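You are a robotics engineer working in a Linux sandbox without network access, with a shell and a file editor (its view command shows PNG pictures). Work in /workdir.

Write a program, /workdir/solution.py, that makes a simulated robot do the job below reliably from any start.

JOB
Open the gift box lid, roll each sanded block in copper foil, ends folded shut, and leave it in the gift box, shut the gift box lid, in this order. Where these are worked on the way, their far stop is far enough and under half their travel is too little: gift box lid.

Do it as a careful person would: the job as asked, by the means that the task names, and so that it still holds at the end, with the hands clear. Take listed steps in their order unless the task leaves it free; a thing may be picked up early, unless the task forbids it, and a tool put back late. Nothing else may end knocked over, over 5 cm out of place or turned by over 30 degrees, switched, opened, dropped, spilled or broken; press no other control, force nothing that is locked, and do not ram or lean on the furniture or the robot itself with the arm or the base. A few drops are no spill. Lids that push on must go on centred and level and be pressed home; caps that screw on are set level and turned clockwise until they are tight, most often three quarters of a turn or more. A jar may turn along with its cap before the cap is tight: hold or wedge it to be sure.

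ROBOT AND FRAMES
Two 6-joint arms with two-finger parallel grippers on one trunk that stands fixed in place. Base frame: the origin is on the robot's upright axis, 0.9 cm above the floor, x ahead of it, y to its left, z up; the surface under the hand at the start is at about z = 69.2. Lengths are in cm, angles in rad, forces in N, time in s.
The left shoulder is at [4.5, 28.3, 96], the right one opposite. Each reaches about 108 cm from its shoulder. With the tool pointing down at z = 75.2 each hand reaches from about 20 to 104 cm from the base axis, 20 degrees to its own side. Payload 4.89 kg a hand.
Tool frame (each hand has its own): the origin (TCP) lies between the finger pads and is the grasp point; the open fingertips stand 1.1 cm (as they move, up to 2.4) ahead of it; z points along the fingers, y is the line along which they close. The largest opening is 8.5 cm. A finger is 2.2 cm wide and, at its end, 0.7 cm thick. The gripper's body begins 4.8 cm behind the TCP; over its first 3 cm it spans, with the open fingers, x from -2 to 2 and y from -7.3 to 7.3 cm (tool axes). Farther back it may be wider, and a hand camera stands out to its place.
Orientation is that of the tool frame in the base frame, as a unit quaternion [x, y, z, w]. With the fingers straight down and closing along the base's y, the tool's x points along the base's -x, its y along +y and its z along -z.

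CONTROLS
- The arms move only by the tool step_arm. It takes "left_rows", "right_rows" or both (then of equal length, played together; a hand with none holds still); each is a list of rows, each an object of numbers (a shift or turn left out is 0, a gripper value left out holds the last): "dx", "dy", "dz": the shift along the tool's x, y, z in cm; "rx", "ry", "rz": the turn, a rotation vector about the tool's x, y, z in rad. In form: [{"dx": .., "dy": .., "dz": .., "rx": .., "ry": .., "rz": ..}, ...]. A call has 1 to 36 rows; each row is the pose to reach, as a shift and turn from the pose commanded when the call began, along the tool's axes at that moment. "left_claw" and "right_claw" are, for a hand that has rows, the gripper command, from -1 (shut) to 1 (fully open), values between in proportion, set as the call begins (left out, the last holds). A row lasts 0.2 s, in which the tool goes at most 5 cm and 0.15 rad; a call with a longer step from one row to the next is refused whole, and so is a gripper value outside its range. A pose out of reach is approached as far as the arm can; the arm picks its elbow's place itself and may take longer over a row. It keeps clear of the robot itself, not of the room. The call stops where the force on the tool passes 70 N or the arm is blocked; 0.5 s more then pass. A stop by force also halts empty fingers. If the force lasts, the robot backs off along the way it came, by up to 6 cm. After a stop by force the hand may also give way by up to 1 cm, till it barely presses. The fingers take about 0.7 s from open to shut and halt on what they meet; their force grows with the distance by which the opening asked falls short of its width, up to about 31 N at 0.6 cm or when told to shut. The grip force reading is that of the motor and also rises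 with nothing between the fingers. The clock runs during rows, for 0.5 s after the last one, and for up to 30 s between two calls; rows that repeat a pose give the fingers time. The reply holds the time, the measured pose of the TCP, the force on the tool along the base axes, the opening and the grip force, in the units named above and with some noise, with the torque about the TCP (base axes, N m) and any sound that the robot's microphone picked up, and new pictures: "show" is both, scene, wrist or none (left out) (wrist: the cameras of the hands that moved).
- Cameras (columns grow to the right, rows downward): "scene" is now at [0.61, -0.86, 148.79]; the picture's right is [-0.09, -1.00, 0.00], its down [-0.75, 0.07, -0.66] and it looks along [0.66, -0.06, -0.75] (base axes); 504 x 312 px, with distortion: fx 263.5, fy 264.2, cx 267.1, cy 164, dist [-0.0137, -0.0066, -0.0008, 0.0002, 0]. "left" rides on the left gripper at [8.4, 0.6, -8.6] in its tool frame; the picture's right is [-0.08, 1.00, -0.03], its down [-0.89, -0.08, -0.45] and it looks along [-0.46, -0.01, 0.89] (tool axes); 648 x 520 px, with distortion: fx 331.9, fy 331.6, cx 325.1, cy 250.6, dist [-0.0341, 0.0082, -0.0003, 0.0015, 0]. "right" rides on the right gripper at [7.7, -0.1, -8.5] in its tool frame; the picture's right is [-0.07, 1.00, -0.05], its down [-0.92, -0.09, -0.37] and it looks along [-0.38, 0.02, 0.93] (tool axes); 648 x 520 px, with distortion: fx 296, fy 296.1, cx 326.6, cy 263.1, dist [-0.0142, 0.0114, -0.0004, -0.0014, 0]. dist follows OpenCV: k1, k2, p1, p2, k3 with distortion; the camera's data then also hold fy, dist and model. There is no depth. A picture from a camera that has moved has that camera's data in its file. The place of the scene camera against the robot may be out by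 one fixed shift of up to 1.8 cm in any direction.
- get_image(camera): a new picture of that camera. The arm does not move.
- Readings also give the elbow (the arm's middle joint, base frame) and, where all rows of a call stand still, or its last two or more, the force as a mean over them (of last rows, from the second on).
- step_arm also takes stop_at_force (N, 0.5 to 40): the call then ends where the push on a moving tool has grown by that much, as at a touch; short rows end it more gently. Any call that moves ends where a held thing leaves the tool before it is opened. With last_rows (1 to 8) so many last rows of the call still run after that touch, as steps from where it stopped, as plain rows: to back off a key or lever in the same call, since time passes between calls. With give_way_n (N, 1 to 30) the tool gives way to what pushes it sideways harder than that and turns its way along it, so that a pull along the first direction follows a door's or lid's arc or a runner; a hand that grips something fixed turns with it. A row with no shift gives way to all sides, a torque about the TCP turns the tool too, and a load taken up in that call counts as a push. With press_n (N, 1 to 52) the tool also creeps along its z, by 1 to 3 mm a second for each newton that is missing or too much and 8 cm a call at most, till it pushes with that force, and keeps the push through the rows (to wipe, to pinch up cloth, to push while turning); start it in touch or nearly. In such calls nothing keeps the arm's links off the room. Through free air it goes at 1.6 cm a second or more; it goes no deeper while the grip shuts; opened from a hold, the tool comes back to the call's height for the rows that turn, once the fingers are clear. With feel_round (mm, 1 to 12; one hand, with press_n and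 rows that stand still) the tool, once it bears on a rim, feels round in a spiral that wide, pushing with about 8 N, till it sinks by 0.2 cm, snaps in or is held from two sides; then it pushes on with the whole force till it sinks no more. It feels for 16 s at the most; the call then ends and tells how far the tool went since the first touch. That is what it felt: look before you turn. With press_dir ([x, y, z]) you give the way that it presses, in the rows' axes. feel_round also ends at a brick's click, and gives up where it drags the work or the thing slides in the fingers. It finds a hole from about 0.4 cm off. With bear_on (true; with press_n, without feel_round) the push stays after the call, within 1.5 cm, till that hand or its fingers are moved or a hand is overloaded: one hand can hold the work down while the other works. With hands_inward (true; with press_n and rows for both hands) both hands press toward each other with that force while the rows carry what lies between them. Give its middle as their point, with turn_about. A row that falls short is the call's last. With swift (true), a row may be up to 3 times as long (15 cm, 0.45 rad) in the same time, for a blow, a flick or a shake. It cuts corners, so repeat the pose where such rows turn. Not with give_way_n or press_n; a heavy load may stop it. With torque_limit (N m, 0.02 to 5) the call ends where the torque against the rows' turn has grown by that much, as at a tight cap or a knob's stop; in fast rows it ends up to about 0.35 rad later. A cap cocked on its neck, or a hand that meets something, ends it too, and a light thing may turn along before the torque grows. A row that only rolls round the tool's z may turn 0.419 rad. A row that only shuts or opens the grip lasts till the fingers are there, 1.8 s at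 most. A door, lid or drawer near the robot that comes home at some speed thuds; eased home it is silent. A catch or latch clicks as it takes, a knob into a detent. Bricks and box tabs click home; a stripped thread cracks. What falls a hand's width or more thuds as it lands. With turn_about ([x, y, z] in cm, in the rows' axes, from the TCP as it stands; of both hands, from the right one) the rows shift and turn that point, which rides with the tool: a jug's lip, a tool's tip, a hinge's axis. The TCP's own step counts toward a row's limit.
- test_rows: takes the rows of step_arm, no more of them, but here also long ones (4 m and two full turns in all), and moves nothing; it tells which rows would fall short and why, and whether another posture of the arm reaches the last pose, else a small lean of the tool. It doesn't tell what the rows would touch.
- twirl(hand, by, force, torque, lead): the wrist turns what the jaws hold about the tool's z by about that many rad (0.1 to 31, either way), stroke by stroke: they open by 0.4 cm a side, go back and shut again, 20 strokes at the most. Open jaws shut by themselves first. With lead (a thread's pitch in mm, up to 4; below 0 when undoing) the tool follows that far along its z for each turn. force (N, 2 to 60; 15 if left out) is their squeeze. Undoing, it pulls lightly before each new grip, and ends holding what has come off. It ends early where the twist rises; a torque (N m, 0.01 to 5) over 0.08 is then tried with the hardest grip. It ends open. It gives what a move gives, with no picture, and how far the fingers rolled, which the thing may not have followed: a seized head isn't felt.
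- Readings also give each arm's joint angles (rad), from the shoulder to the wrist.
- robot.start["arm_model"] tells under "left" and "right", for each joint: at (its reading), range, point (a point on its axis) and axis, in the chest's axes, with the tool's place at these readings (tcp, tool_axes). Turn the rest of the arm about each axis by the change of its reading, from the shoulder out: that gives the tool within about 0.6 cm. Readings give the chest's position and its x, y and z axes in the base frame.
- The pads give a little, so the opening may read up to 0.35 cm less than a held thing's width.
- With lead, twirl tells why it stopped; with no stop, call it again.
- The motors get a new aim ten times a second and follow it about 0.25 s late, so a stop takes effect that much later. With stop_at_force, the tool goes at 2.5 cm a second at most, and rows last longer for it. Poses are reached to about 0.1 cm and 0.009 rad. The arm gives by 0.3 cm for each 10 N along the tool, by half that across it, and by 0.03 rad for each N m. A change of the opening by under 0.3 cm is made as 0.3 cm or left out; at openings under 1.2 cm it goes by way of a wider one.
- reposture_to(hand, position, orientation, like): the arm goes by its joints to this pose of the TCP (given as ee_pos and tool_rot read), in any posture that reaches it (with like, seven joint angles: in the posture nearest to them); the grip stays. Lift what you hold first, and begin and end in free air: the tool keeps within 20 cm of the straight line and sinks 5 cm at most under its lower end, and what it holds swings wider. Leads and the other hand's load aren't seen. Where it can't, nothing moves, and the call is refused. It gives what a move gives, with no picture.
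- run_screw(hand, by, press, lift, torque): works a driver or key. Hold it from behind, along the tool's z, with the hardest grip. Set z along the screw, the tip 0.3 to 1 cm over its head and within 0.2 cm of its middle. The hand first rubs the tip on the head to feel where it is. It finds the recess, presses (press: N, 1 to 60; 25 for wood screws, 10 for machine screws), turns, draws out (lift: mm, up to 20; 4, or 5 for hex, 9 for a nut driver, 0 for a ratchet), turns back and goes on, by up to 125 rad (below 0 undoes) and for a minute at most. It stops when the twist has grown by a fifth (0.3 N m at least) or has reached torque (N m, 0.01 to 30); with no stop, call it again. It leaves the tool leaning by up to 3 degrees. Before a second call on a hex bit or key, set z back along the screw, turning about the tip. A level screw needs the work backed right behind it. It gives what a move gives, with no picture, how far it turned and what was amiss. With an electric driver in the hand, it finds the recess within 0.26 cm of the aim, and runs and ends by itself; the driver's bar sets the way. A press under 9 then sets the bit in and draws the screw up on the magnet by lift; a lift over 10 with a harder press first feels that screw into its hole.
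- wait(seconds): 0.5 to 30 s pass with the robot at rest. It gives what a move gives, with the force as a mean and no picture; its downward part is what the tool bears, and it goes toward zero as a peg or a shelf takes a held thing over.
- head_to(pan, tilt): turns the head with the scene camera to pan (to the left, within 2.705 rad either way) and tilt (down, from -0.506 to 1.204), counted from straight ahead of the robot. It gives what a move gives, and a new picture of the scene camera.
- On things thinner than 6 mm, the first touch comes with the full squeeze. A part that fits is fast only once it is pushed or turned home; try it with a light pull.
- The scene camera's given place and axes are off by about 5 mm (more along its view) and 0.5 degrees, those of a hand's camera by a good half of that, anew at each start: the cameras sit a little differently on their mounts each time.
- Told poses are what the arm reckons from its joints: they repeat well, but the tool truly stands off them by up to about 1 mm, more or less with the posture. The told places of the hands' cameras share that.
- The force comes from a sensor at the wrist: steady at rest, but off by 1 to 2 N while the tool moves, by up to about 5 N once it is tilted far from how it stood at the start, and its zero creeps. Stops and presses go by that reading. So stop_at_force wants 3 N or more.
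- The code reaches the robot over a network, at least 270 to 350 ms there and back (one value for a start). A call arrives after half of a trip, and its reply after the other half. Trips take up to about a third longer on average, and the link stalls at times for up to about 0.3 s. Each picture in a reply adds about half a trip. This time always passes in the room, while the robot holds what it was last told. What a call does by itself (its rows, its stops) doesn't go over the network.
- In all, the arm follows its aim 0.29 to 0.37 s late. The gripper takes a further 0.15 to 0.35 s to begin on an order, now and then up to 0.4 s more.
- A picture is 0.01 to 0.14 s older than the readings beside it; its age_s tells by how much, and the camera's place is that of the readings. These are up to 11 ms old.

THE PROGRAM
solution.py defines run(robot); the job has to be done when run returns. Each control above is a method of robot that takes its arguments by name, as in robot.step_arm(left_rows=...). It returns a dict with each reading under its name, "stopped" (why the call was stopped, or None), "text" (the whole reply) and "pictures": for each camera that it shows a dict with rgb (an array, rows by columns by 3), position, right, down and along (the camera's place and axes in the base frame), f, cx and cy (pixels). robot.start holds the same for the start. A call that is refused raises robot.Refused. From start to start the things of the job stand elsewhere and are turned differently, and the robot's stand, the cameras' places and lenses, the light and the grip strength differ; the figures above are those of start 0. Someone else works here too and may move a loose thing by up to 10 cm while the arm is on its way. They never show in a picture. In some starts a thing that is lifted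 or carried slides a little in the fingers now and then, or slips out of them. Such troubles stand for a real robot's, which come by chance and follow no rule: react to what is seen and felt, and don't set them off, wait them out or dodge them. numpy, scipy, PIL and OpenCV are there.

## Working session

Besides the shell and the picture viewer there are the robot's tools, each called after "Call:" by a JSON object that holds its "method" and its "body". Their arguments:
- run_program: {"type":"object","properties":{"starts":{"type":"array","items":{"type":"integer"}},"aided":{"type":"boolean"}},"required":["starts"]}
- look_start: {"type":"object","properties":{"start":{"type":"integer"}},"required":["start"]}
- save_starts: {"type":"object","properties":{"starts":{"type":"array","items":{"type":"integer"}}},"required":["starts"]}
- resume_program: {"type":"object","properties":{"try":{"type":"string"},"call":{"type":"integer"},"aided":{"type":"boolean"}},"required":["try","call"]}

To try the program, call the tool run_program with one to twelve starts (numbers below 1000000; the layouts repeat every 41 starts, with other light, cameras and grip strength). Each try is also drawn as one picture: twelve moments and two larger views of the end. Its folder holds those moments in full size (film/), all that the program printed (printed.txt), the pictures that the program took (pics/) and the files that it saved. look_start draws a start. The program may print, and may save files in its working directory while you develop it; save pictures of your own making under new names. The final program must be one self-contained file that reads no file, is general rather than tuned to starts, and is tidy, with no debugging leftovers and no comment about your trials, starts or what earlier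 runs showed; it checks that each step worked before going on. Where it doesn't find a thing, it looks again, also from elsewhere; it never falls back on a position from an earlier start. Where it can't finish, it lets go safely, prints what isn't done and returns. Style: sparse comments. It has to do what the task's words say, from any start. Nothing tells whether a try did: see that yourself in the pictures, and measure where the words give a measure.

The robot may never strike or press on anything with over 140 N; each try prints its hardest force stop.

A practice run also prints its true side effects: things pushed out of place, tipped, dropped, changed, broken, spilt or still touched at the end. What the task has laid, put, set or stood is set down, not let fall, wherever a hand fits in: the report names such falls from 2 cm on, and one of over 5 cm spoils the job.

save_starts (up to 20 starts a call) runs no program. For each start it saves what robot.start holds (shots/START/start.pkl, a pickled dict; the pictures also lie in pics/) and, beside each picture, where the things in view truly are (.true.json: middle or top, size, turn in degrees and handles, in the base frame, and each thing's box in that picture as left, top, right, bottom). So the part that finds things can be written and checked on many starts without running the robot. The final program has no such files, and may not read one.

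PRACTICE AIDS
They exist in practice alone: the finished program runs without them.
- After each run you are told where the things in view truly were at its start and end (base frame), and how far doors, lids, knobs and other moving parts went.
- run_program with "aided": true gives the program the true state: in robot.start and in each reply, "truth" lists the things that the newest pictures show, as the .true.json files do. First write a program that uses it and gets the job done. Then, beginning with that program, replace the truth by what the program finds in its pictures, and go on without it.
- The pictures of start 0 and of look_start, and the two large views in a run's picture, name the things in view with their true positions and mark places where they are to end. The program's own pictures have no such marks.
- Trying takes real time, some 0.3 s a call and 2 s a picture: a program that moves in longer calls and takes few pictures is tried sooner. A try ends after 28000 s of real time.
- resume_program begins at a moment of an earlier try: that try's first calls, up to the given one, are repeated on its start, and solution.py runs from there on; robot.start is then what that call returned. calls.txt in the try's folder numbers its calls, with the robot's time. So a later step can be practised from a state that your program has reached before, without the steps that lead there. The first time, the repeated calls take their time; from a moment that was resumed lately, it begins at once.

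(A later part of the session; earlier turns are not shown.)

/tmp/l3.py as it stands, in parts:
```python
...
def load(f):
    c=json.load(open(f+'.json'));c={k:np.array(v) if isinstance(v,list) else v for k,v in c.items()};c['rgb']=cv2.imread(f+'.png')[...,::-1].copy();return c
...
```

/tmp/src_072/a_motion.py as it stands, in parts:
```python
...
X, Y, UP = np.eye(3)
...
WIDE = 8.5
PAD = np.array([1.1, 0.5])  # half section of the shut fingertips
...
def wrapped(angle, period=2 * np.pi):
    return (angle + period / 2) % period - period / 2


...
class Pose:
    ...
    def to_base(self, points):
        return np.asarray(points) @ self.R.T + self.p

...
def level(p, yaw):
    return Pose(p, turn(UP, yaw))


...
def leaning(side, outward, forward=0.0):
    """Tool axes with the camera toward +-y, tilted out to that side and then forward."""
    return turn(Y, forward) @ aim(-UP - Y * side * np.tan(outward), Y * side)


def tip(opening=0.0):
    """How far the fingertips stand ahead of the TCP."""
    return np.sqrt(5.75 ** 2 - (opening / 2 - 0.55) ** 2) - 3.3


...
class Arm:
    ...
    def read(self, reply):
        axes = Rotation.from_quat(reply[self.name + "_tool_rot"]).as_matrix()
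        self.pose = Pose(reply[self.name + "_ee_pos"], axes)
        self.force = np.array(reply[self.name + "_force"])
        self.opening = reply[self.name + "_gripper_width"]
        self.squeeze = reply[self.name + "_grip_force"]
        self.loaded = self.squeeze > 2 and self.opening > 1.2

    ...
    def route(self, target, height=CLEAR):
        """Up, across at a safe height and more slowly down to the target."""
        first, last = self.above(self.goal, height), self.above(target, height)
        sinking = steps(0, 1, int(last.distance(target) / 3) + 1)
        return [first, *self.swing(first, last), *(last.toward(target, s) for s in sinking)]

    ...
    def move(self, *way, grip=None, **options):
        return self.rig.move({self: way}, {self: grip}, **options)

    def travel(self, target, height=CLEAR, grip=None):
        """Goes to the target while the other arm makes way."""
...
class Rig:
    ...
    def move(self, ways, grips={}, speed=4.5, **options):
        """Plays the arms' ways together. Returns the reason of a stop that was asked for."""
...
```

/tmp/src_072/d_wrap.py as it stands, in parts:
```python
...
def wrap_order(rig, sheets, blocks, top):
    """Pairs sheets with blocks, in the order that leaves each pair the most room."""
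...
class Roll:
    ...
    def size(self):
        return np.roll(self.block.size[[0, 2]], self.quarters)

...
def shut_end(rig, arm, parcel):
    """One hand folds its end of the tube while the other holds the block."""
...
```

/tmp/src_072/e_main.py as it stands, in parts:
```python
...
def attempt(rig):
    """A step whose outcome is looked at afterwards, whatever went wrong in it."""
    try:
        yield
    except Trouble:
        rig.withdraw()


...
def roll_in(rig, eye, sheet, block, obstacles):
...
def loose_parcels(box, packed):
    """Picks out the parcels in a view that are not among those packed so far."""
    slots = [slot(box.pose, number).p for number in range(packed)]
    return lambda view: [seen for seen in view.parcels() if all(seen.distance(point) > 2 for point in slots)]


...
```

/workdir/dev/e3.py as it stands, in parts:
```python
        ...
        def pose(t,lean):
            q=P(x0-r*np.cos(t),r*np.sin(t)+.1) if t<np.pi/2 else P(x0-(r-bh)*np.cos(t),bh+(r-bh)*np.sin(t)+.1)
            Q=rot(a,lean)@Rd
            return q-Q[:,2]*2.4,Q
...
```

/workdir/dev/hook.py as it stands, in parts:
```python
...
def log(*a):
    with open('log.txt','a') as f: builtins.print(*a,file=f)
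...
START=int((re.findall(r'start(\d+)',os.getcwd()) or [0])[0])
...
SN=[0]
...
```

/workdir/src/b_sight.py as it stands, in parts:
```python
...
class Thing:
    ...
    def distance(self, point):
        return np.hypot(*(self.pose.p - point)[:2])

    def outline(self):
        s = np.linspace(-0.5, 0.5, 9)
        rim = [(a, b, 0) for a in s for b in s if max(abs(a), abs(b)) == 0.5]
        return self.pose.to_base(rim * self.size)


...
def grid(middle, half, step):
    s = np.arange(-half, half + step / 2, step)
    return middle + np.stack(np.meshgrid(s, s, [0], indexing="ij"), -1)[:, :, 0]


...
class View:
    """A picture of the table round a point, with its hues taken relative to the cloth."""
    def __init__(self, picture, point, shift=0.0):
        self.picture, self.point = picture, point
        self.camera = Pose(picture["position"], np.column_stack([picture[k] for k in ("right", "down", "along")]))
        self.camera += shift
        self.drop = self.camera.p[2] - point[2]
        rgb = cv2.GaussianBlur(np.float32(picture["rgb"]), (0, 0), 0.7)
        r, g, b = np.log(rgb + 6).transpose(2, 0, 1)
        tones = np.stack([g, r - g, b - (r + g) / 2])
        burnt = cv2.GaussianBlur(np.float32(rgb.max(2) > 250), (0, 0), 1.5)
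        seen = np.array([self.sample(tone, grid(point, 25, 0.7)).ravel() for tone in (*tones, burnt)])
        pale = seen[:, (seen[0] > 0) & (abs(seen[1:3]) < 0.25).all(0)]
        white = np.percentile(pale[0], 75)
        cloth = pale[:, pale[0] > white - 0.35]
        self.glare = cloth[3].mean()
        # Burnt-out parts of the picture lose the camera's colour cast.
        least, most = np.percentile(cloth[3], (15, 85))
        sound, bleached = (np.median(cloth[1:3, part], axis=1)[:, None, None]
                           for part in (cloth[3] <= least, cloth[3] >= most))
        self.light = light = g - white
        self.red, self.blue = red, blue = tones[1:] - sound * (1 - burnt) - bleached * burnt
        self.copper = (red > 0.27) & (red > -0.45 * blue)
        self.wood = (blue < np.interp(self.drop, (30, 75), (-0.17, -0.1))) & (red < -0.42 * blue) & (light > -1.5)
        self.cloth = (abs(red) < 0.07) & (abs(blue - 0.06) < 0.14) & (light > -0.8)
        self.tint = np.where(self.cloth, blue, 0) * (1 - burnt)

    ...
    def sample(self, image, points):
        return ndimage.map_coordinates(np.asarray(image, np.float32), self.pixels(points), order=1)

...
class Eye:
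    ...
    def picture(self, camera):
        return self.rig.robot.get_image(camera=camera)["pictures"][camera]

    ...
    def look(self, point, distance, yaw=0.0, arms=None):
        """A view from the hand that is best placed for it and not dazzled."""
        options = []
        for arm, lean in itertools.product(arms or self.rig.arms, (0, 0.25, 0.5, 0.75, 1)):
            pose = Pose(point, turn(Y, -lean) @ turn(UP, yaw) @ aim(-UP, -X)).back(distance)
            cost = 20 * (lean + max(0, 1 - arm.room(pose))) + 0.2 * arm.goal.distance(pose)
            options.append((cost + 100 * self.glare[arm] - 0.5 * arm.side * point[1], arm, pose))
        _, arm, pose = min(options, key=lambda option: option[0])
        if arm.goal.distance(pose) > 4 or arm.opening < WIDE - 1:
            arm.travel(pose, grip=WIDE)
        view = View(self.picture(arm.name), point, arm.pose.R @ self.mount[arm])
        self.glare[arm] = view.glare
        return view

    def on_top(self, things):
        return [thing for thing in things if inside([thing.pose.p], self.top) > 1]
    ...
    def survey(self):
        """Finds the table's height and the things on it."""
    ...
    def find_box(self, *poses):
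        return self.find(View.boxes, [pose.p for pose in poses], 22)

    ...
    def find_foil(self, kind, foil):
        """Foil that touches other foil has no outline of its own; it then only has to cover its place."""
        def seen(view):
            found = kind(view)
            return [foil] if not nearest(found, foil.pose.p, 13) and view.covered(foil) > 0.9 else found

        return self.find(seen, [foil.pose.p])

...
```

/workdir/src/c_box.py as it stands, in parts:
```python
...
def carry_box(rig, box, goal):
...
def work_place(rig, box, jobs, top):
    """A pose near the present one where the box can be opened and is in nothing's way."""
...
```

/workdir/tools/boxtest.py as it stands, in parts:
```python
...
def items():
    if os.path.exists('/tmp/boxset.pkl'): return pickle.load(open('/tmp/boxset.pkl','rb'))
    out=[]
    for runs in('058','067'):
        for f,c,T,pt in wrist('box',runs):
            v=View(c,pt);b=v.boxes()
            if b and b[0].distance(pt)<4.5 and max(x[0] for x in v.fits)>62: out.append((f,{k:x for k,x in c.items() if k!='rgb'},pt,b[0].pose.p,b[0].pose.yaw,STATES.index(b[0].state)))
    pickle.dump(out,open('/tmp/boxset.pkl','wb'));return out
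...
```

View /tmp/m.png

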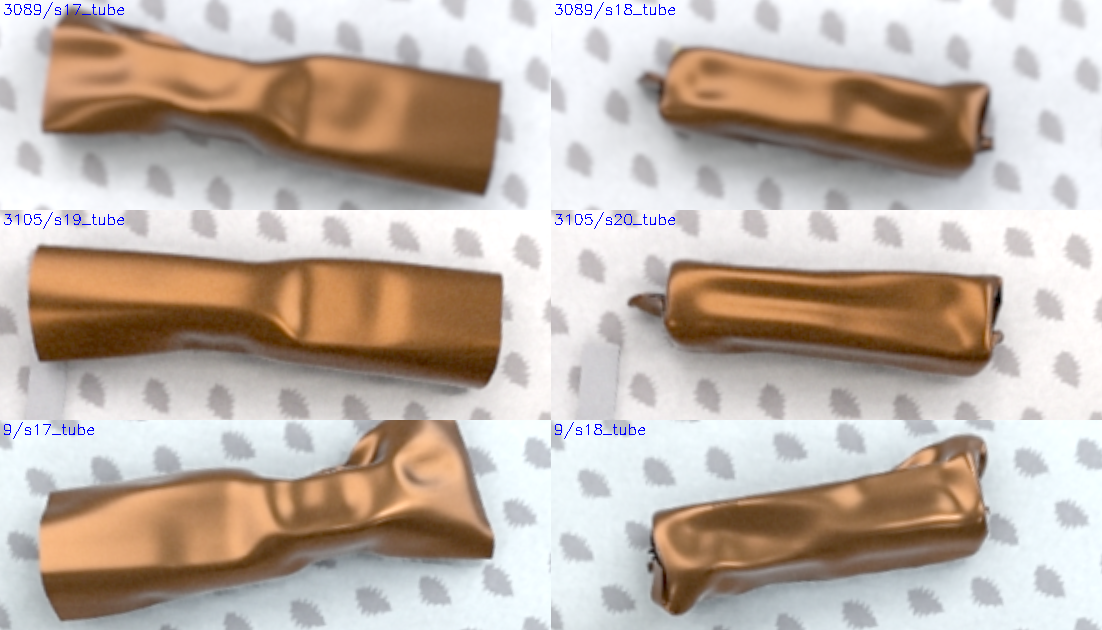

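```bash
cd /workdir && python3 - <<'E'
p='src/b_sight.py';s=open(p).read()
s=s.replace('''            arm.travel(pose, grip=WIDE)
        view = View(self.picture(arm.name), point, arm.pose.R @ self.mount[arm])
''','''            arm.travel(pose, grip=WIDE)
        return self.view(arm, point)

    def view(self, arm, point):
        view = View(self.picture(arm.name), point, arm.pose.R @ self.mount[arm])
''')
s=s.rstrip('\n')+'''

    def bare_end(self, arm, parcel):
        """The share of the block's end that shows wood to a hand that looks along the parcel."""
        end = parcel.pose * Pose(Y * arm.side * parcel.size[1] / 2)
        arm.move(end * Pose((0, 4.5 * arm.side, 5), leaning(arm.side, 0.6)), grip=WIDE)
        view = self.view(arm, end.p)
        face = grid(Y / 2, 0.45, 0.03)[..., [0, 2, 1]] * parcel.size
        return view.sample(view.wood, end.to_base(face)).mean()


'''
open(p,'w').write(s)
E
cat > dev/t_fold2.py <<'E'
STARTS=[9,3105,10, 50,12,29, 91,30,34, 132,71,5]
V=STARTS.index(START)//3 if START in STARTS else 0
EYE=[]
def endpic(arm,parcel,tag='end'):
    eye=EYE[0];b=eye.bare_end(arm,parcel);c=arm.rig.robot.last['pictures'][arm.name];SN[0]+=1
    cv2.imwrite(f's{SN[0]:02d}_{tag}.png',c['rgb'][...,::-1]);log('SEE bare',arm.name[0],round(float(b),2))
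    pickle.dump(({k:x for k,x in c.items() if k!='rgb'},parcel.pose.to_base((0,arm.side*parcel.size[1]/2,1.2)),parcel.pose.p,parcel.pose.R,parcel.size),open(f's{SN[0]:02d}_{tag}.pk','wb'))
def fold_end(arm,parcel):
    w=parcel.size[0];end=parcel.size[1]/2
    def F(gap,z,g=0): return parcel.pose*Pose((0,arm.side*(end+gap+PAD[0]),z+tip(g)),leaning(arm.side,0))
    def wipe(gap,g):
        arm.move(*arm.route(F(gap,3.8,g),9),grip=g);arm.move(F(gap,.35,g),speed=.5,stop_at_force=15)
        arm.move(F(gap+.55,.6,g),F(2.8,1,g),F(3.8,1.2))
    def pinch(gap,g=.35):
        arm.move(grip=7.5);arm.move(F(2.9,.1,7.5),F(gap,.1,7.5),speed=1)
        arm.move(F(gap,.1),speed=.25,grip=w-.6);arm.move(grip=g);arm.move(F(3.4,.3),2,grip=max(.7,g+.35))
    def press():
        arm.move(F(0,.2),speed=.5,stop_at_force=6);arm.move(F(.9,.2),F(1.9,.5),F(3.4,1.5))
    if V==0: wipe(.45,.5);pinch(1.1);press()
    if V==1: wipe(.45,w-1.4);pinch(.6);press()
    if V==2:
        arm.move(*arm.route(F(-1.3,4,7.5),9),grip=7.5);arm.move(F(-1.3,.2,7.5),speed=1.2);arm.move(F(-1.3,.2,w),speed=.25,grip=w+.1)
        arm.move(2,F(-1.3,4.5),grip=w+1);wipe(.45,.5);pinch(.7);press()
    if V==3:
        arm.move(*arm.route(F(3.8,1.2),9),grip=7.5);pinch(.45);arm.move(F(3.4,4));wipe(.45,.5);pinch(.8);press()
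    endpic(arm,parcel)
    wipe(.3,1.0);pinch(.45);press();endpic(arm,parcel);arm.move(arm.goal+UP*5)
def shut_ends(rig,eye,parcel,loose):
    eye.find_foil(loose,parcel)
    for arm in rig.arms:
        with attempt(rig): shut_end(rig,arm,parcel)
    eye.find_foil(loose,parcel)
def _run(robot):
    rig=Rig(robot);eye=Eye(rig);EYE.append(eye)
    sheets,blocks,box=eye.survey();jobs=wrap_order(rig,sheets,blocks,eye.top)
    place=work_place(rig,box.pose,jobs,eye.top)
    if box.distance(place.p)>3:
        carry_box(rig,box.pose,level(place.p,box.pose.yaw+wrapped(place.yaw-box.pose.yaw,np.pi)));box=eye.find_box(place)
    sheet,block,_=jobs[0]
    parcel=roll_in(rig,eye,sheet,block,np.vstack([t.outline() for t in(box,*jobs[1][:2])]))
    shut_ends(rig,eye,parcel,loose_parcels(box,0))
E
cat > tools/insp.py <<'E'
# insp.py NNN starts per_row : end views
import sys,glob,pickle,cv2,numpy as np
rows=[]
for s in sys.argv[2].split(','):
    r=[]
    for f in sorted(glob.glob(f'/workdir/runs/{sys.argv[1]}_start{s}/s*.pk')):
        c,pt,*_=pickle.load(open(f,'rb'));q=(pt-c['position'])@np.column_stack([c[k] for k in('right','down','along')]);k=c['f']/q[2]
        u,v=c['cx']+q[0]*k,c['cy']+q[1]*k;W,S=(360,20) if 'under' in f else (150,26)
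        im=cv2.warpAffine(cv2.imread(f[:-2]+'png'),np.float32([[S/k,0,W/2-u*S/k],[0,S/k,75-v*S/k]]),(W,150),flags=cv2.INTER_CUBIC)
        r.append(np.uint8(255*(im/np.percentile(im,99)).clip(0,1)**.55))
    im=np.hstack(r+[np.zeros((150,6,3),np.uint8)]);cv2.putText(im,s,(2,14),0,.5,(255,0,0));rows.append(im)
n=int(sys.argv[3]);W=max(r.shape[1] for r in rows);rows=[np.pad(r,((0,4),(0,W-r.shape[1]),(0,0))) for r in rows];rows+=[rows[0]*0]*(-len(rows)%n)
cv2.imwrite('/tmp/m.png',np.vstack([np.hstack(rows[i:i+n]) for i in range(0,len(rows),n)]))
E
tools/build.sh dev/hook.py dev/spy.py dev/t_fold2.py; sed -n 1,56p tools/dry.py
```

```text
# kinematic dry run of the whole job on saved layouts
import sys;sys.path.insert(0,'/workdir/tools')
import off,collections
from off import *
HAND=np.array([(8.7,0,-10,3.2),(0,0,-11,3.8),(0,0,-16,4.5),(0,0,-22,6),(0,0,-27,6),*[(0,s*y,z,r) for s in(1,-1) for y,z,r in((4.6,.3,1.1),(5.3,-3,1.6),(5.5,-6.5,2))]]);BOXV=np.array([[(-7.2,-10.1,0),(7,10.1,4.7)],[(7,-10.1,3),(21,10.1,6)],[(20,-7,3),(21,7,7.4)]])
def dry(s):
    rig0,box0,sheets,blocks=scene(s);W=types.SimpleNamespace(box=box0,state=SHUT,n=0,folded=False);low=collections.defaultdict(lambda:99);T=collections.Counter();info=[]
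    F=level((sheets[0].pose.p+sheets[1].pose.p)/2,sheets[0].pose.yaw)
    def step(self,parts,grips,options):
        f=sys._getframe(1)
        while f.f_code.co_name in('step','move','both','touch','press','ease_off','<lambda>','travel','squeeze','let_go','clasp'): f=f.f_back
        T[f.f_code.co_name]+=len(next(iter(parts.values())))*.2+1.1
        for arm,part in parts.items():
            low[f.f_code.co_name]=min(low[f.f_code.co_name],arm.room(*part));arm.goal=part[-1];arm.pose=arm.goal+Y*arm.side*.6
            if grips.get(arm) is not None: arm.grip=arm.opening=grips[arm];arm.loaded=False
            if W.state==OPEN and f.f_code.co_name not in('lower_lid','set_down'):
                for p in part:
                    q=W.box.to_own(p.to_base(HAND[:,:3]-np.outer(np.sign(HAND[:,1])*np.interp(HAND[:,2],(-6.5,-3,.3),(.9,3.6,4.2)),Y)*(1-arm.grip/8.5)))
                    d=min((np.linalg.norm(np.maximum(np.maximum(lo-q,q-hi),0),axis=1)-HAND[:,3]).min() for lo,hi in BOXV)
                    k='box_'+f.f_code.co_name;low[k]=min(low[k],d-1)
    def clasp(a,w): a.move(grip=w);a.loaded=True
    Arm.clasp=clasp
    Rig.step=step;off.holds=lambda a,w:True
    def touch(self,d,depth,force=3): self.move(self.goal+d*depth*.45,speed=.12);return True
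    Arm.touch=touch
    class V:
        glare=0
        def __init__(s,pic,point,shift=0):s.point=point;s.camera=Pose(point+UP*27)
        def table_top(s):return F.to_base([(-14,-36,0),(67,-36,0),(67,38,0),(-14,38,0)])[:,:2]
        def bluish_places(s,t):return [W.box.p]
        def sheets(s):return list(sheets)
        def blocks(s):return list(blocks)
        def parcels(s):return []
        def boxes(s):return [Box(W.box,W.state,s)]
        def covered(s,t):return W.n*.15 if isinstance(t,Box) else float(t.size[2]>1)
    off.View=V;Eye.picture=lambda s,c:T.update({"pic":.6})
    def patch(name,after):
        f=ORIG.setdefault(name,getattr(off,name))
        def g(*a): r=f(*a);after(*a);return r
        setattr(off,name,g)
    patch('carry_box',lambda r,b,p:(setattr(W,'box',p),info.append(f'carry{np.round(b.p[:2])}{b.yaw:.1f}>{np.round(p.p[:2])}{p.yaw:.1f}')));patch('open_lid',lambda *a:setattr(W,'state',OPEN));patch('lower_lid',lambda *a:setattr(W,'state',SHUT))
    def moved(r,t,g):
        if t in blocks:t.pose=g;W.b=t
        else:W.n+=1;blocks.remove(W.b)
    patch('transfer',moved)
    def slid(r,t,g):info.append(f'slide{np.linalg.norm(t.pose.p-g.p):.0f}');t.pose=g;W.b.pose=seat(t)
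    patch('slide_sheet',slid)
    ft=ORIG.setdefault('ft',Eye.feel_table);Eye.feel_table=lambda e,sh:(ft(e,sh),setattr(e.rig,'table',rig0.table))
    off.log=print
    run(types.SimpleNamespace(start=rig0.robot.start))
    bad={k:round(float(v),1) for k,v in low.items() if v<0}
    if bad or 1<len(sys.argv)<45: print(s,np.round(F.p[:2]),round(F.yaw,2),int(sum(T.values())),*info,bad,flush=True)
    return T
ORIG={}
A=[dry(int(s)) for s in sys.argv[1:] or range(41)]
print({k:int(v/len(A)) for k,v in sum(A,collections.Counter()).items()})
```

```bash
cd /workdir && cat dev/t_fold2.py && cat src/d_wrap.py
```

```text
STARTS=[9,3105,10, 50,12,29, 91,30,34, 132,71,5]
V=STARTS.index(START)//3 if START in STARTS else 0
EYE=[]
def endpic(arm,parcel,tag='end'):
    eye=EYE[0];b=eye.bare_end(arm,parcel);c=arm.rig.robot.last['pictures'][arm.name];SN[0]+=1
    cv2.imwrite(f's{SN[0]:02d}_{tag}.png',c['rgb'][...,::-1]);log('SEE bare',arm.name[0],round(float(b),2))
    pickle.dump(({k:x for k,x in c.items() if k!='rgb'},parcel.pose.to_base((0,arm.side*parcel.size[1]/2,1.2)),parcel.pose.p,parcel.pose.R,parcel.size),open(f's{SN[0]:02d}_{tag}.pk','wb'))
def fold_end(arm,parcel):
    w=parcel.size[0];end=parcel.size[1]/2
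    def F(gap,z,g=0): return parcel.pose*Pose((0,arm.side*(end+gap+PAD[0]),z+tip(g)),leaning(arm.side,0))
    def wipe(gap,g):
        arm.move(*arm.route(F(gap,3.8,g),9),grip=g);arm.move(F(gap,.35,g),speed=.5,stop_at_force=15)
        arm.move(F(gap+.55,.6,g),F(2.8,1,g),F(3.8,1.2))
    def pinch(gap,g=.35):
        arm.move(grip=7.5);arm.move(F(2.9,.1,7.5),F(gap,.1,7.5),speed=1)
        arm.move(F(gap,.1),speed=.25,grip=w-.6);arm.move(grip=g);arm.move(F(3.4,.3),2,grip=max(.7,g+.35))
    def press():
        arm.move(F(0,.2),speed=.5,stop_at_force=6);arm.move(F(.9,.2),F(1.9,.5),F(3.4,1.5))
    if V==0: wipe(.45,.5);pinch(1.1);press()
    if V==1: wipe(.45,w-1.4);pinch(.6);press()
    if V==2:
        arm.move(*arm.route(F(-1.3,4,7.5),9),grip=7.5);arm.move(F(-1.3,.2,7.5),speed=1.2);arm.move(F(-1.3,.2,w),speed=.25,grip=w+.1)
        arm.move(2,F(-1.3,4.5),grip=w+1);wipe(.45,.5);pinch(.7);press()
    if V==3:
        arm.move(*arm.route(F(3.8,1.2),9),grip=7.5);pinch(.45);arm.move(F(3.4,4));wipe(.45,.5);pinch(.8);press()
    endpic(arm,parcel)
    wipe(.3,1.0);pinch(.45);press();endpic(arm,parcel);arm.move(arm.goal+UP*5)
def shut_ends(rig,eye,parcel,loose):
    eye.find_foil(loose,parcel)
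    for arm in rig.arms:
        with attempt(rig): shut_end(rig,arm,parcel)
    eye.find_foil(loose,parcel)
def _run(robot):
    rig=Rig(robot);eye=Eye(rig);EYE.append(eye)
    sheets,blocks,box=eye.survey();jobs=wrap_order(rig,sheets,blocks,eye.top)
    place=work_place(rig,box.pose,jobs,eye.top)
    if box.distance(place.p)>3:
        carry_box(rig,box.pose,level(place.p,box.pose.yaw+wrapped(place.yaw-box.pose.yaw,np.pi)));box=eye.find_box(place)
    sheet,block,_=jobs[0]
    parcel=roll_in(rig,eye,sheet,block,np.vstack([t.outline() for t in(box,*jobs[1][:2])]))
    shut_ends(rig,eye,parcel,loose_parcels(box,0))
# ---------------------------------------------------------------- wrapping
# Sheet and parcel frames: x is the way the block rolls, y runs along the block.

FLAP = 4.2       # foil left before the block
SPAN = 2.6       # each hand's distance from the middle of the block while rolling


def seat(sheet, width=2.6):
    return sheet.pose * Pose(X * (FLAP + (width - sheet.size[0]) / 2))


def across_grip(width, side, lean=0.0, along=0.0):
    """A grip across something that lies on the table, in its own frame."""
    return Pose((0, side * along, 0.3 + PAD[0] * abs(np.sin(lean))), leaning(side, lean)).back(tip(width))


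def holds(arm, width):
    return arm.loaded and -0.35 < arm.opening - width < 0.75


def roll_grip(arm, centre, angle, size, back=0.0, out=0.0):
    width, height = size
    pose = Pose(centre + Y * arm.side * (SPAN + out), leaning(arm.side, 0, angle))
    return pose.back(tip(width) - height / 2 + 0.2 + back)


def roll_plan(rig, frame):
    """How far to pull the block back and to skew the hands' swing, after the room this leaves."""
    best = None
    for pull, bias in ((0, 0), (2, 0), (4, 0), (5.5, 0), (5.5, -0.1), (5.5, -0.2)):
        place = frame * Pose(-X * pull)
        far, near = (min(arm.room(place * roll_grip(arm, (1.2, 0, 3), angle + bias, (2.6, 1.8), *offsets))
                         for arm in rig.arms for offsets in extremes)
                     for angle, extremes in ((QUARTER / 2, [(2.8, 0)]), (-QUARTER / 2, [(1, 0), (5, 12)])))
        option = min(far, near, 17 - abs(place.p[1]), 30 * (0.32 - abs(place.yaw))), pull, bias
        best = max(best or option, option)
        if far > min(near, 1):
            break
    return best


def station(rig, sheet, obstacles, top):
    """The nearest free place for the sheet where both hands can roll, after its cost."""
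    half = sheet.size[:2] / 2
    yaw = np.clip(sheet.pose.yaw, -0.27, 0.27)
    shifts = sorted(itertools.product(range(0, 27, 2), range(-28, 29, 2)), key=np.linalg.norm)
    best = np.inf, sheet.pose
    for shift in shifts:
        cost = 0.1 * np.linalg.norm(shift) + any(shift)
        if cost >= best[0]:
            break
        moved = Thing(level(sheet.pose.to_base((*shift, 0)), yaw), sheet.size)
        room, _, bias = roll_plan(rig, seat(moved))
        free = min(outside(obstacles, sheet.pose.toward(moved.pose, s), -half, half) for s in steps(0, 1, 5))
        cost += (2 * max(0, 0.5 + 0.5 * any(shift) - room) - 6 * bias + 2 * max(0, 1 - free)
                 + 2 * max(0, -inside(moved.outline(), top)))
        if cost < best[0]:
            best = cost, moved.pose
    return best


def wrap_order(rig, sheets, blocks, top):
    """Pairs sheets with blocks, in the order that leaves each pair the most room."""
    options = []
    for order in itertools.product(itertools.permutations(sheets), itertools.permutations(blocks)):
        pairs, jobs, total = list(zip(*order)), [], 0
        for done, (sheet, block) in enumerate(pairs, 1):
            later = [thing.outline() for pair in pairs[done:] for thing in pair]
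            cost, place = station(rig, sheet, np.vstack([np.zeros(3), *later]), top)
            total += cost + 0.05 * np.linalg.norm(block.pose.p - sheet.pose.p)
            jobs.append((sheet, block, place))
        options.append((total, jobs))
    return min(options, key=lambda option: option[0])[1]


def transfer_plan(rig, thing, goal):
    """The hand that carries a block or parcel to the goal, with its poses at both ends."""
    options = []
    for arm, side, lean, yaw in itertools.product(rig.arms, (1, -1), (0, 0.3, -0.3, 0.6, -0.6), (0, np.pi)):
        grip = across_grip(thing.size[0], side, lean)
        first, last = thing.pose * grip, goal * level((0, 0, 0), yaw) * grip
        room = arm.room(first, last, first + UP * 9, last + UP * 9)
        handy = 0.01 * arm.side * (first.p[1] + last.p[1] + 3 * last.R[1, 0])
        options.append((min(room, 2) - abs(lean) + handy, arm, first, last))
    return max(options, key=lambda option: option[0])[1:]


def pick_up(arm, pose, width):
    for spare in (2.6, 1.0):
        arm.travel(pose + UP * 3.5, CLEAR if spare > 1 else 0, grip=width + spare)
        arm.move(pose, speed=0.5, stop_at_force=8)
        if arm.pose.p[2] < pose.p[2] + 0.4:
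            arm.move(pose)
            arm.clasp(width - 0.2)
            break
    gripped = arm.loaded and abs(arm.opening - width) < 0.9
    if not gripped:
        arm.move(3, grip=width + 1.5)
    arm.move(arm.goal + UP * 1.5, arm.goal + UP * 4)
    return gripped and arm.loaded


def set_down(arm, pose):
    """Tells whether the load was still in the hand when it got there."""
    arm.travel(pose + UP * 6, 9)
    if arm.loaded:
        arm.move(pose + UP * 0.05, speed=0.5, stop_at_force=8)
    held = arm.loaded
    arm.move(3, arm.goal + UP * 1.5, arm.goal + UP * 8, grip=arm.opening + 1)
    return held


def transfer(rig, thing, goal):
    arm, first, last = transfer_plan(rig, thing, goal)
    return pick_up(arm, first, thing.size[0]) and set_down(arm, last)


def seated(block, sheet):
    off = seat(sheet, block.size[0]).inverse() * block.pose
    return abs(off.p[0]) < 0.5 and abs(off.p[1]) < 0.5 and abs(wrapped(off.yaw, np.pi)) < 0.05


def slide_sheet(rig, sheet, place):
    """Drags the sheet, with its block, under two fingertips."""
    arm = rig.nearer(sheet.pose.p)
    fingers = Pose((3.3, 0, tip(6)), leaning(arm.side, 0))
    arm.travel(sheet.pose * fingers + UP * 0.7, grip=6)
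    arm.touch(-UP, 1.4)
    arm.move(4, place * sheet.pose.inverse() * arm.goal, speed=1.0, press_n=9)
    arm.ease_off()


def raise_flap(rig, arm, sheet, block):
    """Lifts the near edge with the open fingers' sides and lays it over the block."""
    helper = rig.other(arm)
    width, _, height = block.size
    shoved = sheet.pose.R[:, 0] * 0.5
    edge = sheet.pose * Pose(-X * sheet.size[0] / 2) + shoved
    frame = level(block.pose.p + shoved, edge.yaw)
    flap = edge.to_own(frame.p)[0] - width / 2

    def fork(x, z):
        return edge * Pose((x, 0, z), turn(Y, -0.055 * max(0, x - 1))) * Pose((-PAD[0], 0, tip(WIDE)), aim(-UP, -X))

    arm.travel(fork(-1.3, 0.6), grip=WIDE)
    arm.touch(-UP, 1.2)
    edge.p[2] = frame.p[2] = arm.pose.p[2] - tip(WIDE)
    arm.move(fork(-1.3, 0.02), fork(0, 0.02), speed=0.4)

    pin = edge * fingertip(X * 14.2, leaning(arm.side, -0.45))
    aside = edge.R[:, 1] * helper.side
    helper.move(*helper.route(pin + (UP + aside) * 6), pin + UP * 0.5, grip=0)
    helper.touch(-UP, 1.1, 4)
    helper.move(helper.goal + UP * -0.12)

    radius = flap - 1
    arc = [(0.2 + 0.25 * a + radius * (1 - np.cos(a)), radius * np.sin(a) + 0.02) for a in np.linspace(0, 1.7, 16)]
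    x, z = arc[-1]
    arc += [(x + (flap + 1.6 - x) * np.sin(a), height + 0.9 + (z - height - 0.9) * np.cos(a))
            for a in steps(0, QUARTER, 7)]
    x, z = arc[-1]
    arm.move(*(fork(*point) for point in (*arc, (x - 2, z + 1.2), (x - 2, 7))), speed=0.9)
    rig.move({helper: [pin + UP * 2, pin + UP * 12 + aside * 14], arm: [2, fork(x - 2, 9)]})
    return frame


class Roll:
    """A block that is turned hand over hand, so that it winds up its sheet."""

    def __init__(self, rig, frame, block):
        self.rig, self.frame, self.block = rig, frame, block
        self.holder = rig.nearer(frame.p)
        _, self.pull, self.bias = roll_plan(rig, frame)
        self.quarters = 0

    @property
    def size(self):
        return np.roll(self.block.size[[0, 2]], self.quarters)

    def grip(self, arm, centre, angle, *offsets):
        return self.frame * roll_grip(arm, centre, angle, np.roll(self.size, arm is not self.holder), *offsets)

    def wind(self, quarters):
        for _ in range(3):
            try:
                self.take()
                self.turn_to(quarters)
                arm = self.holder
                arm.move(3, arm.goal + UP * 2, arm.goal + UP * 9, grip=self.size[0] + 1.5)
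                return Thing(self.frame, (self.size[0] + 0.2, self.block.size[1], self.size[1] + 0.2))
            except Trouble:
                self.rig.withdraw()
        raise Trouble("the block cannot be rolled")

    def take(self):
        """Closes in from far apart, which also lays the foil against the block. The width tells which face is up."""
        arm = self.holder
        pose = self.frame * across_grip(self.size[0], arm.side, along=SPAN)
        arm.travel(pose + UP * 3, 9, grip=8)
        arm.move(pose, speed=1.5)
        arm.clasp(self.size.max())
        self.quarters += int(np.argmin(abs(self.size + 0.1 - arm.opening)))
        self.check(arm, self.size[0])
        if self.pull:
            self.frame = self.frame * Pose(-X * self.pull)
            arm.move(pose + UP * 0.2, pose + UP * 0.2 + self.frame.R[:, 0] * -self.pull, speed=1.0)
            self.pull = 0

    def check(self, arm, width):
        if not holds(arm, width):
            raise Trouble("the block is not in the hand")

    def turn_to(self, quarters):
        """Between two hand-overs the block dips to the table, which creases the foil."""
        first, last = self.bias - QUARTER / 2, self.bias + QUARTER / 2
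        way = []
        while self.quarters < quarters:
            low, high = UP * (self.size[1] / 2 + 0.35), np.array([1.2, 0, 3.4 if self.quarters < 2 else 2.5])
            way += self.sweep(low, high, last)[1:]
            if self.quarters == 0:
                self.smooth_flap(way, self.frame * Pose(high, turn(Y, first)))
                way = []
            self.hand_over(way, high, first, last)
            low = UP * (self.size[1] / 2 + 0.35)
            if self.quarters > 2:
                way = self.sweep(low, high, first)[::-1]
            else:
                way = [self.grip(self.holder, high, angle) for angle in steps(first, 0, 7)]
                way += [self.grip(self.holder, low + (high - low) * s, 0) for s in (0.6, 0.25, 0)]
        self.holder.move(*way)
        self.check(self.holder, self.size[0])

    def sweep(self, low, high, angle):
        return [self.grip(self.holder, low + (high - low) * np.sin(QUARTER * s), angle * s)
                for s in np.linspace(0, 1, 7)]

    def smooth_flap(self, way, held):
        """The free hand's fingers pass either side of the holding ones and wipe the flap onto the block."""
        arm = self.rig.other(self.holder)
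        width, height = self.size

        def fork(back, out=0.0, gap=0.25):
            point = height / 2 + gap + PAD[0], arm.side * (out - 0.6), width / 2 + back + tip(WIDE)
            return held * Pose(point, aim(-UP, -X))

        nearing = [*arm.route(fork(5, 16), 0), fork(5, 8), fork(5, 3), fork(5), fork(2)]
        self.rig.move({self.holder: way, arm: nearing}, {arm: WIDE})
        arm.move(fork(-2.2), speed=0.5, stop_at_force=20)
        arm.move(arm.goal + held.R @ (0.35, 0, 1.2), fork(6, 0, 0.6), speed=0.9)

    def hand_over(self, way, centre, first, last):
        giver, taker = self.holder, self.rig.other(self.holder)
        width, height = self.size
        if way:
            ready = [self.grip(taker, centre + UP * 2, 0, 5, 14), self.grip(taker, centre, first, 5, 12)]
        else:
            ready = taker.route(self.grip(taker, centre, first, 6, 8), 0)
        ready = taker.rows(ready, 4)
        nearing = [self.grip(taker, centre, first, *offsets)
                   for offsets in ((5, 8), (5, 4), (5, 1), (4.5, 0), (3.5, 0), (2.3, 0), (1.1, 0), (0, 0))]
        self.rig.move({giver: way, taker: [*ready, max(0, len(way) - len(ready)), *nearing]}, {taker: height + 3})
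        self.check(giver, width)
        taker.clasp(height)
        self.check(taker, height)
        leaving = [self.grip(giver, centre, last, *offsets)
                   for offsets in ((1, 0), (2.5, 0), (4, 3), (5, 7.5), (5, 12))]
        giver.move(4, *leaving, grip=width + 1.3)
        self.check(taker, height)
        self.holder = taker
        self.quarters += 1


def shut_end(rig, arm, parcel):
    """One hand folds its end of the tube while the other holds the block."""
    holder, width = rig.other(arm), parcel.size[0]
    pose = parcel.pose * across_grip(width, holder.side, 0.6, 1.5)
    holder.travel(pose.back(5), 9, grip=width + 2.6)
    holder.move(pose, speed=0.5, stop_at_force=15)
    if holder.pose.distance(pose) < 1:
        holder.clasp(width - 0.2)
    if not holds(holder, width):
        raise Trouble("the parcel is not in the hand")
    fold_end(arm, parcel)
    holder.move(3, pose.back(2), pose.back(8), grip=holder.opening + 1.5)


def fold_end(arm, parcel):
    """Wipes the top of the open tube down, pinches its sides in and presses them to the block's end."""
    def fingers(gap, z):
        point = 0, arm.side * (end + gap + PAD[0]), z + tip()
        return parcel.pose * Pose(point, leaning(arm.side, 0))

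    for end in parcel.size[1] / 2 + np.array([0, 0.6, 1.2]):
        arm.move(*arm.route(fingers(0.45, 3.4), 9), grip=0.5)
        arm.move(fingers(0.45, 0.35), speed=0.5, stop_at_force=15)
        if arm.pose.p[2] < fingers(0, 1.5).p[2]:
            break
    else:
        raise Trouble("the end of the block is not found")
    arm.move(fingers(1, 0.6), fingers(2.8, 1), fingers(3.8, 1.2))
    arm.move(grip=7.5)
    low = 0.1 + tip(7.5) - tip()
    arm.move(fingers(2.9, low), fingers(1.1, low), speed=1)
    arm.move(fingers(1.1, 0.1), speed=0.25, grip=parcel.size[0] - 0.6)
    arm.move(grip=0.35)
    arm.move(fingers(3.4, 0.3), 2, grip=0.7)
    arm.move(fingers(0, 0.2), speed=0.5, stop_at_force=6)
    arm.move(fingers(0.9, 0.2), fingers(1.9, 0.5), fingers(2.4, 1.5), fingers(2.9, 7))


def slot(box, number):
    """Where a parcel is set down in the box: the first at the back, tilted to keep the hand off the wall."""
    x, tilt = ((3.0, -0.2), (-2.7, 0.1))[number % 2]
    return box * Pose((x, 0, 0.26 + 1.4 * abs(tilt)), turn(Y, tilt))
```

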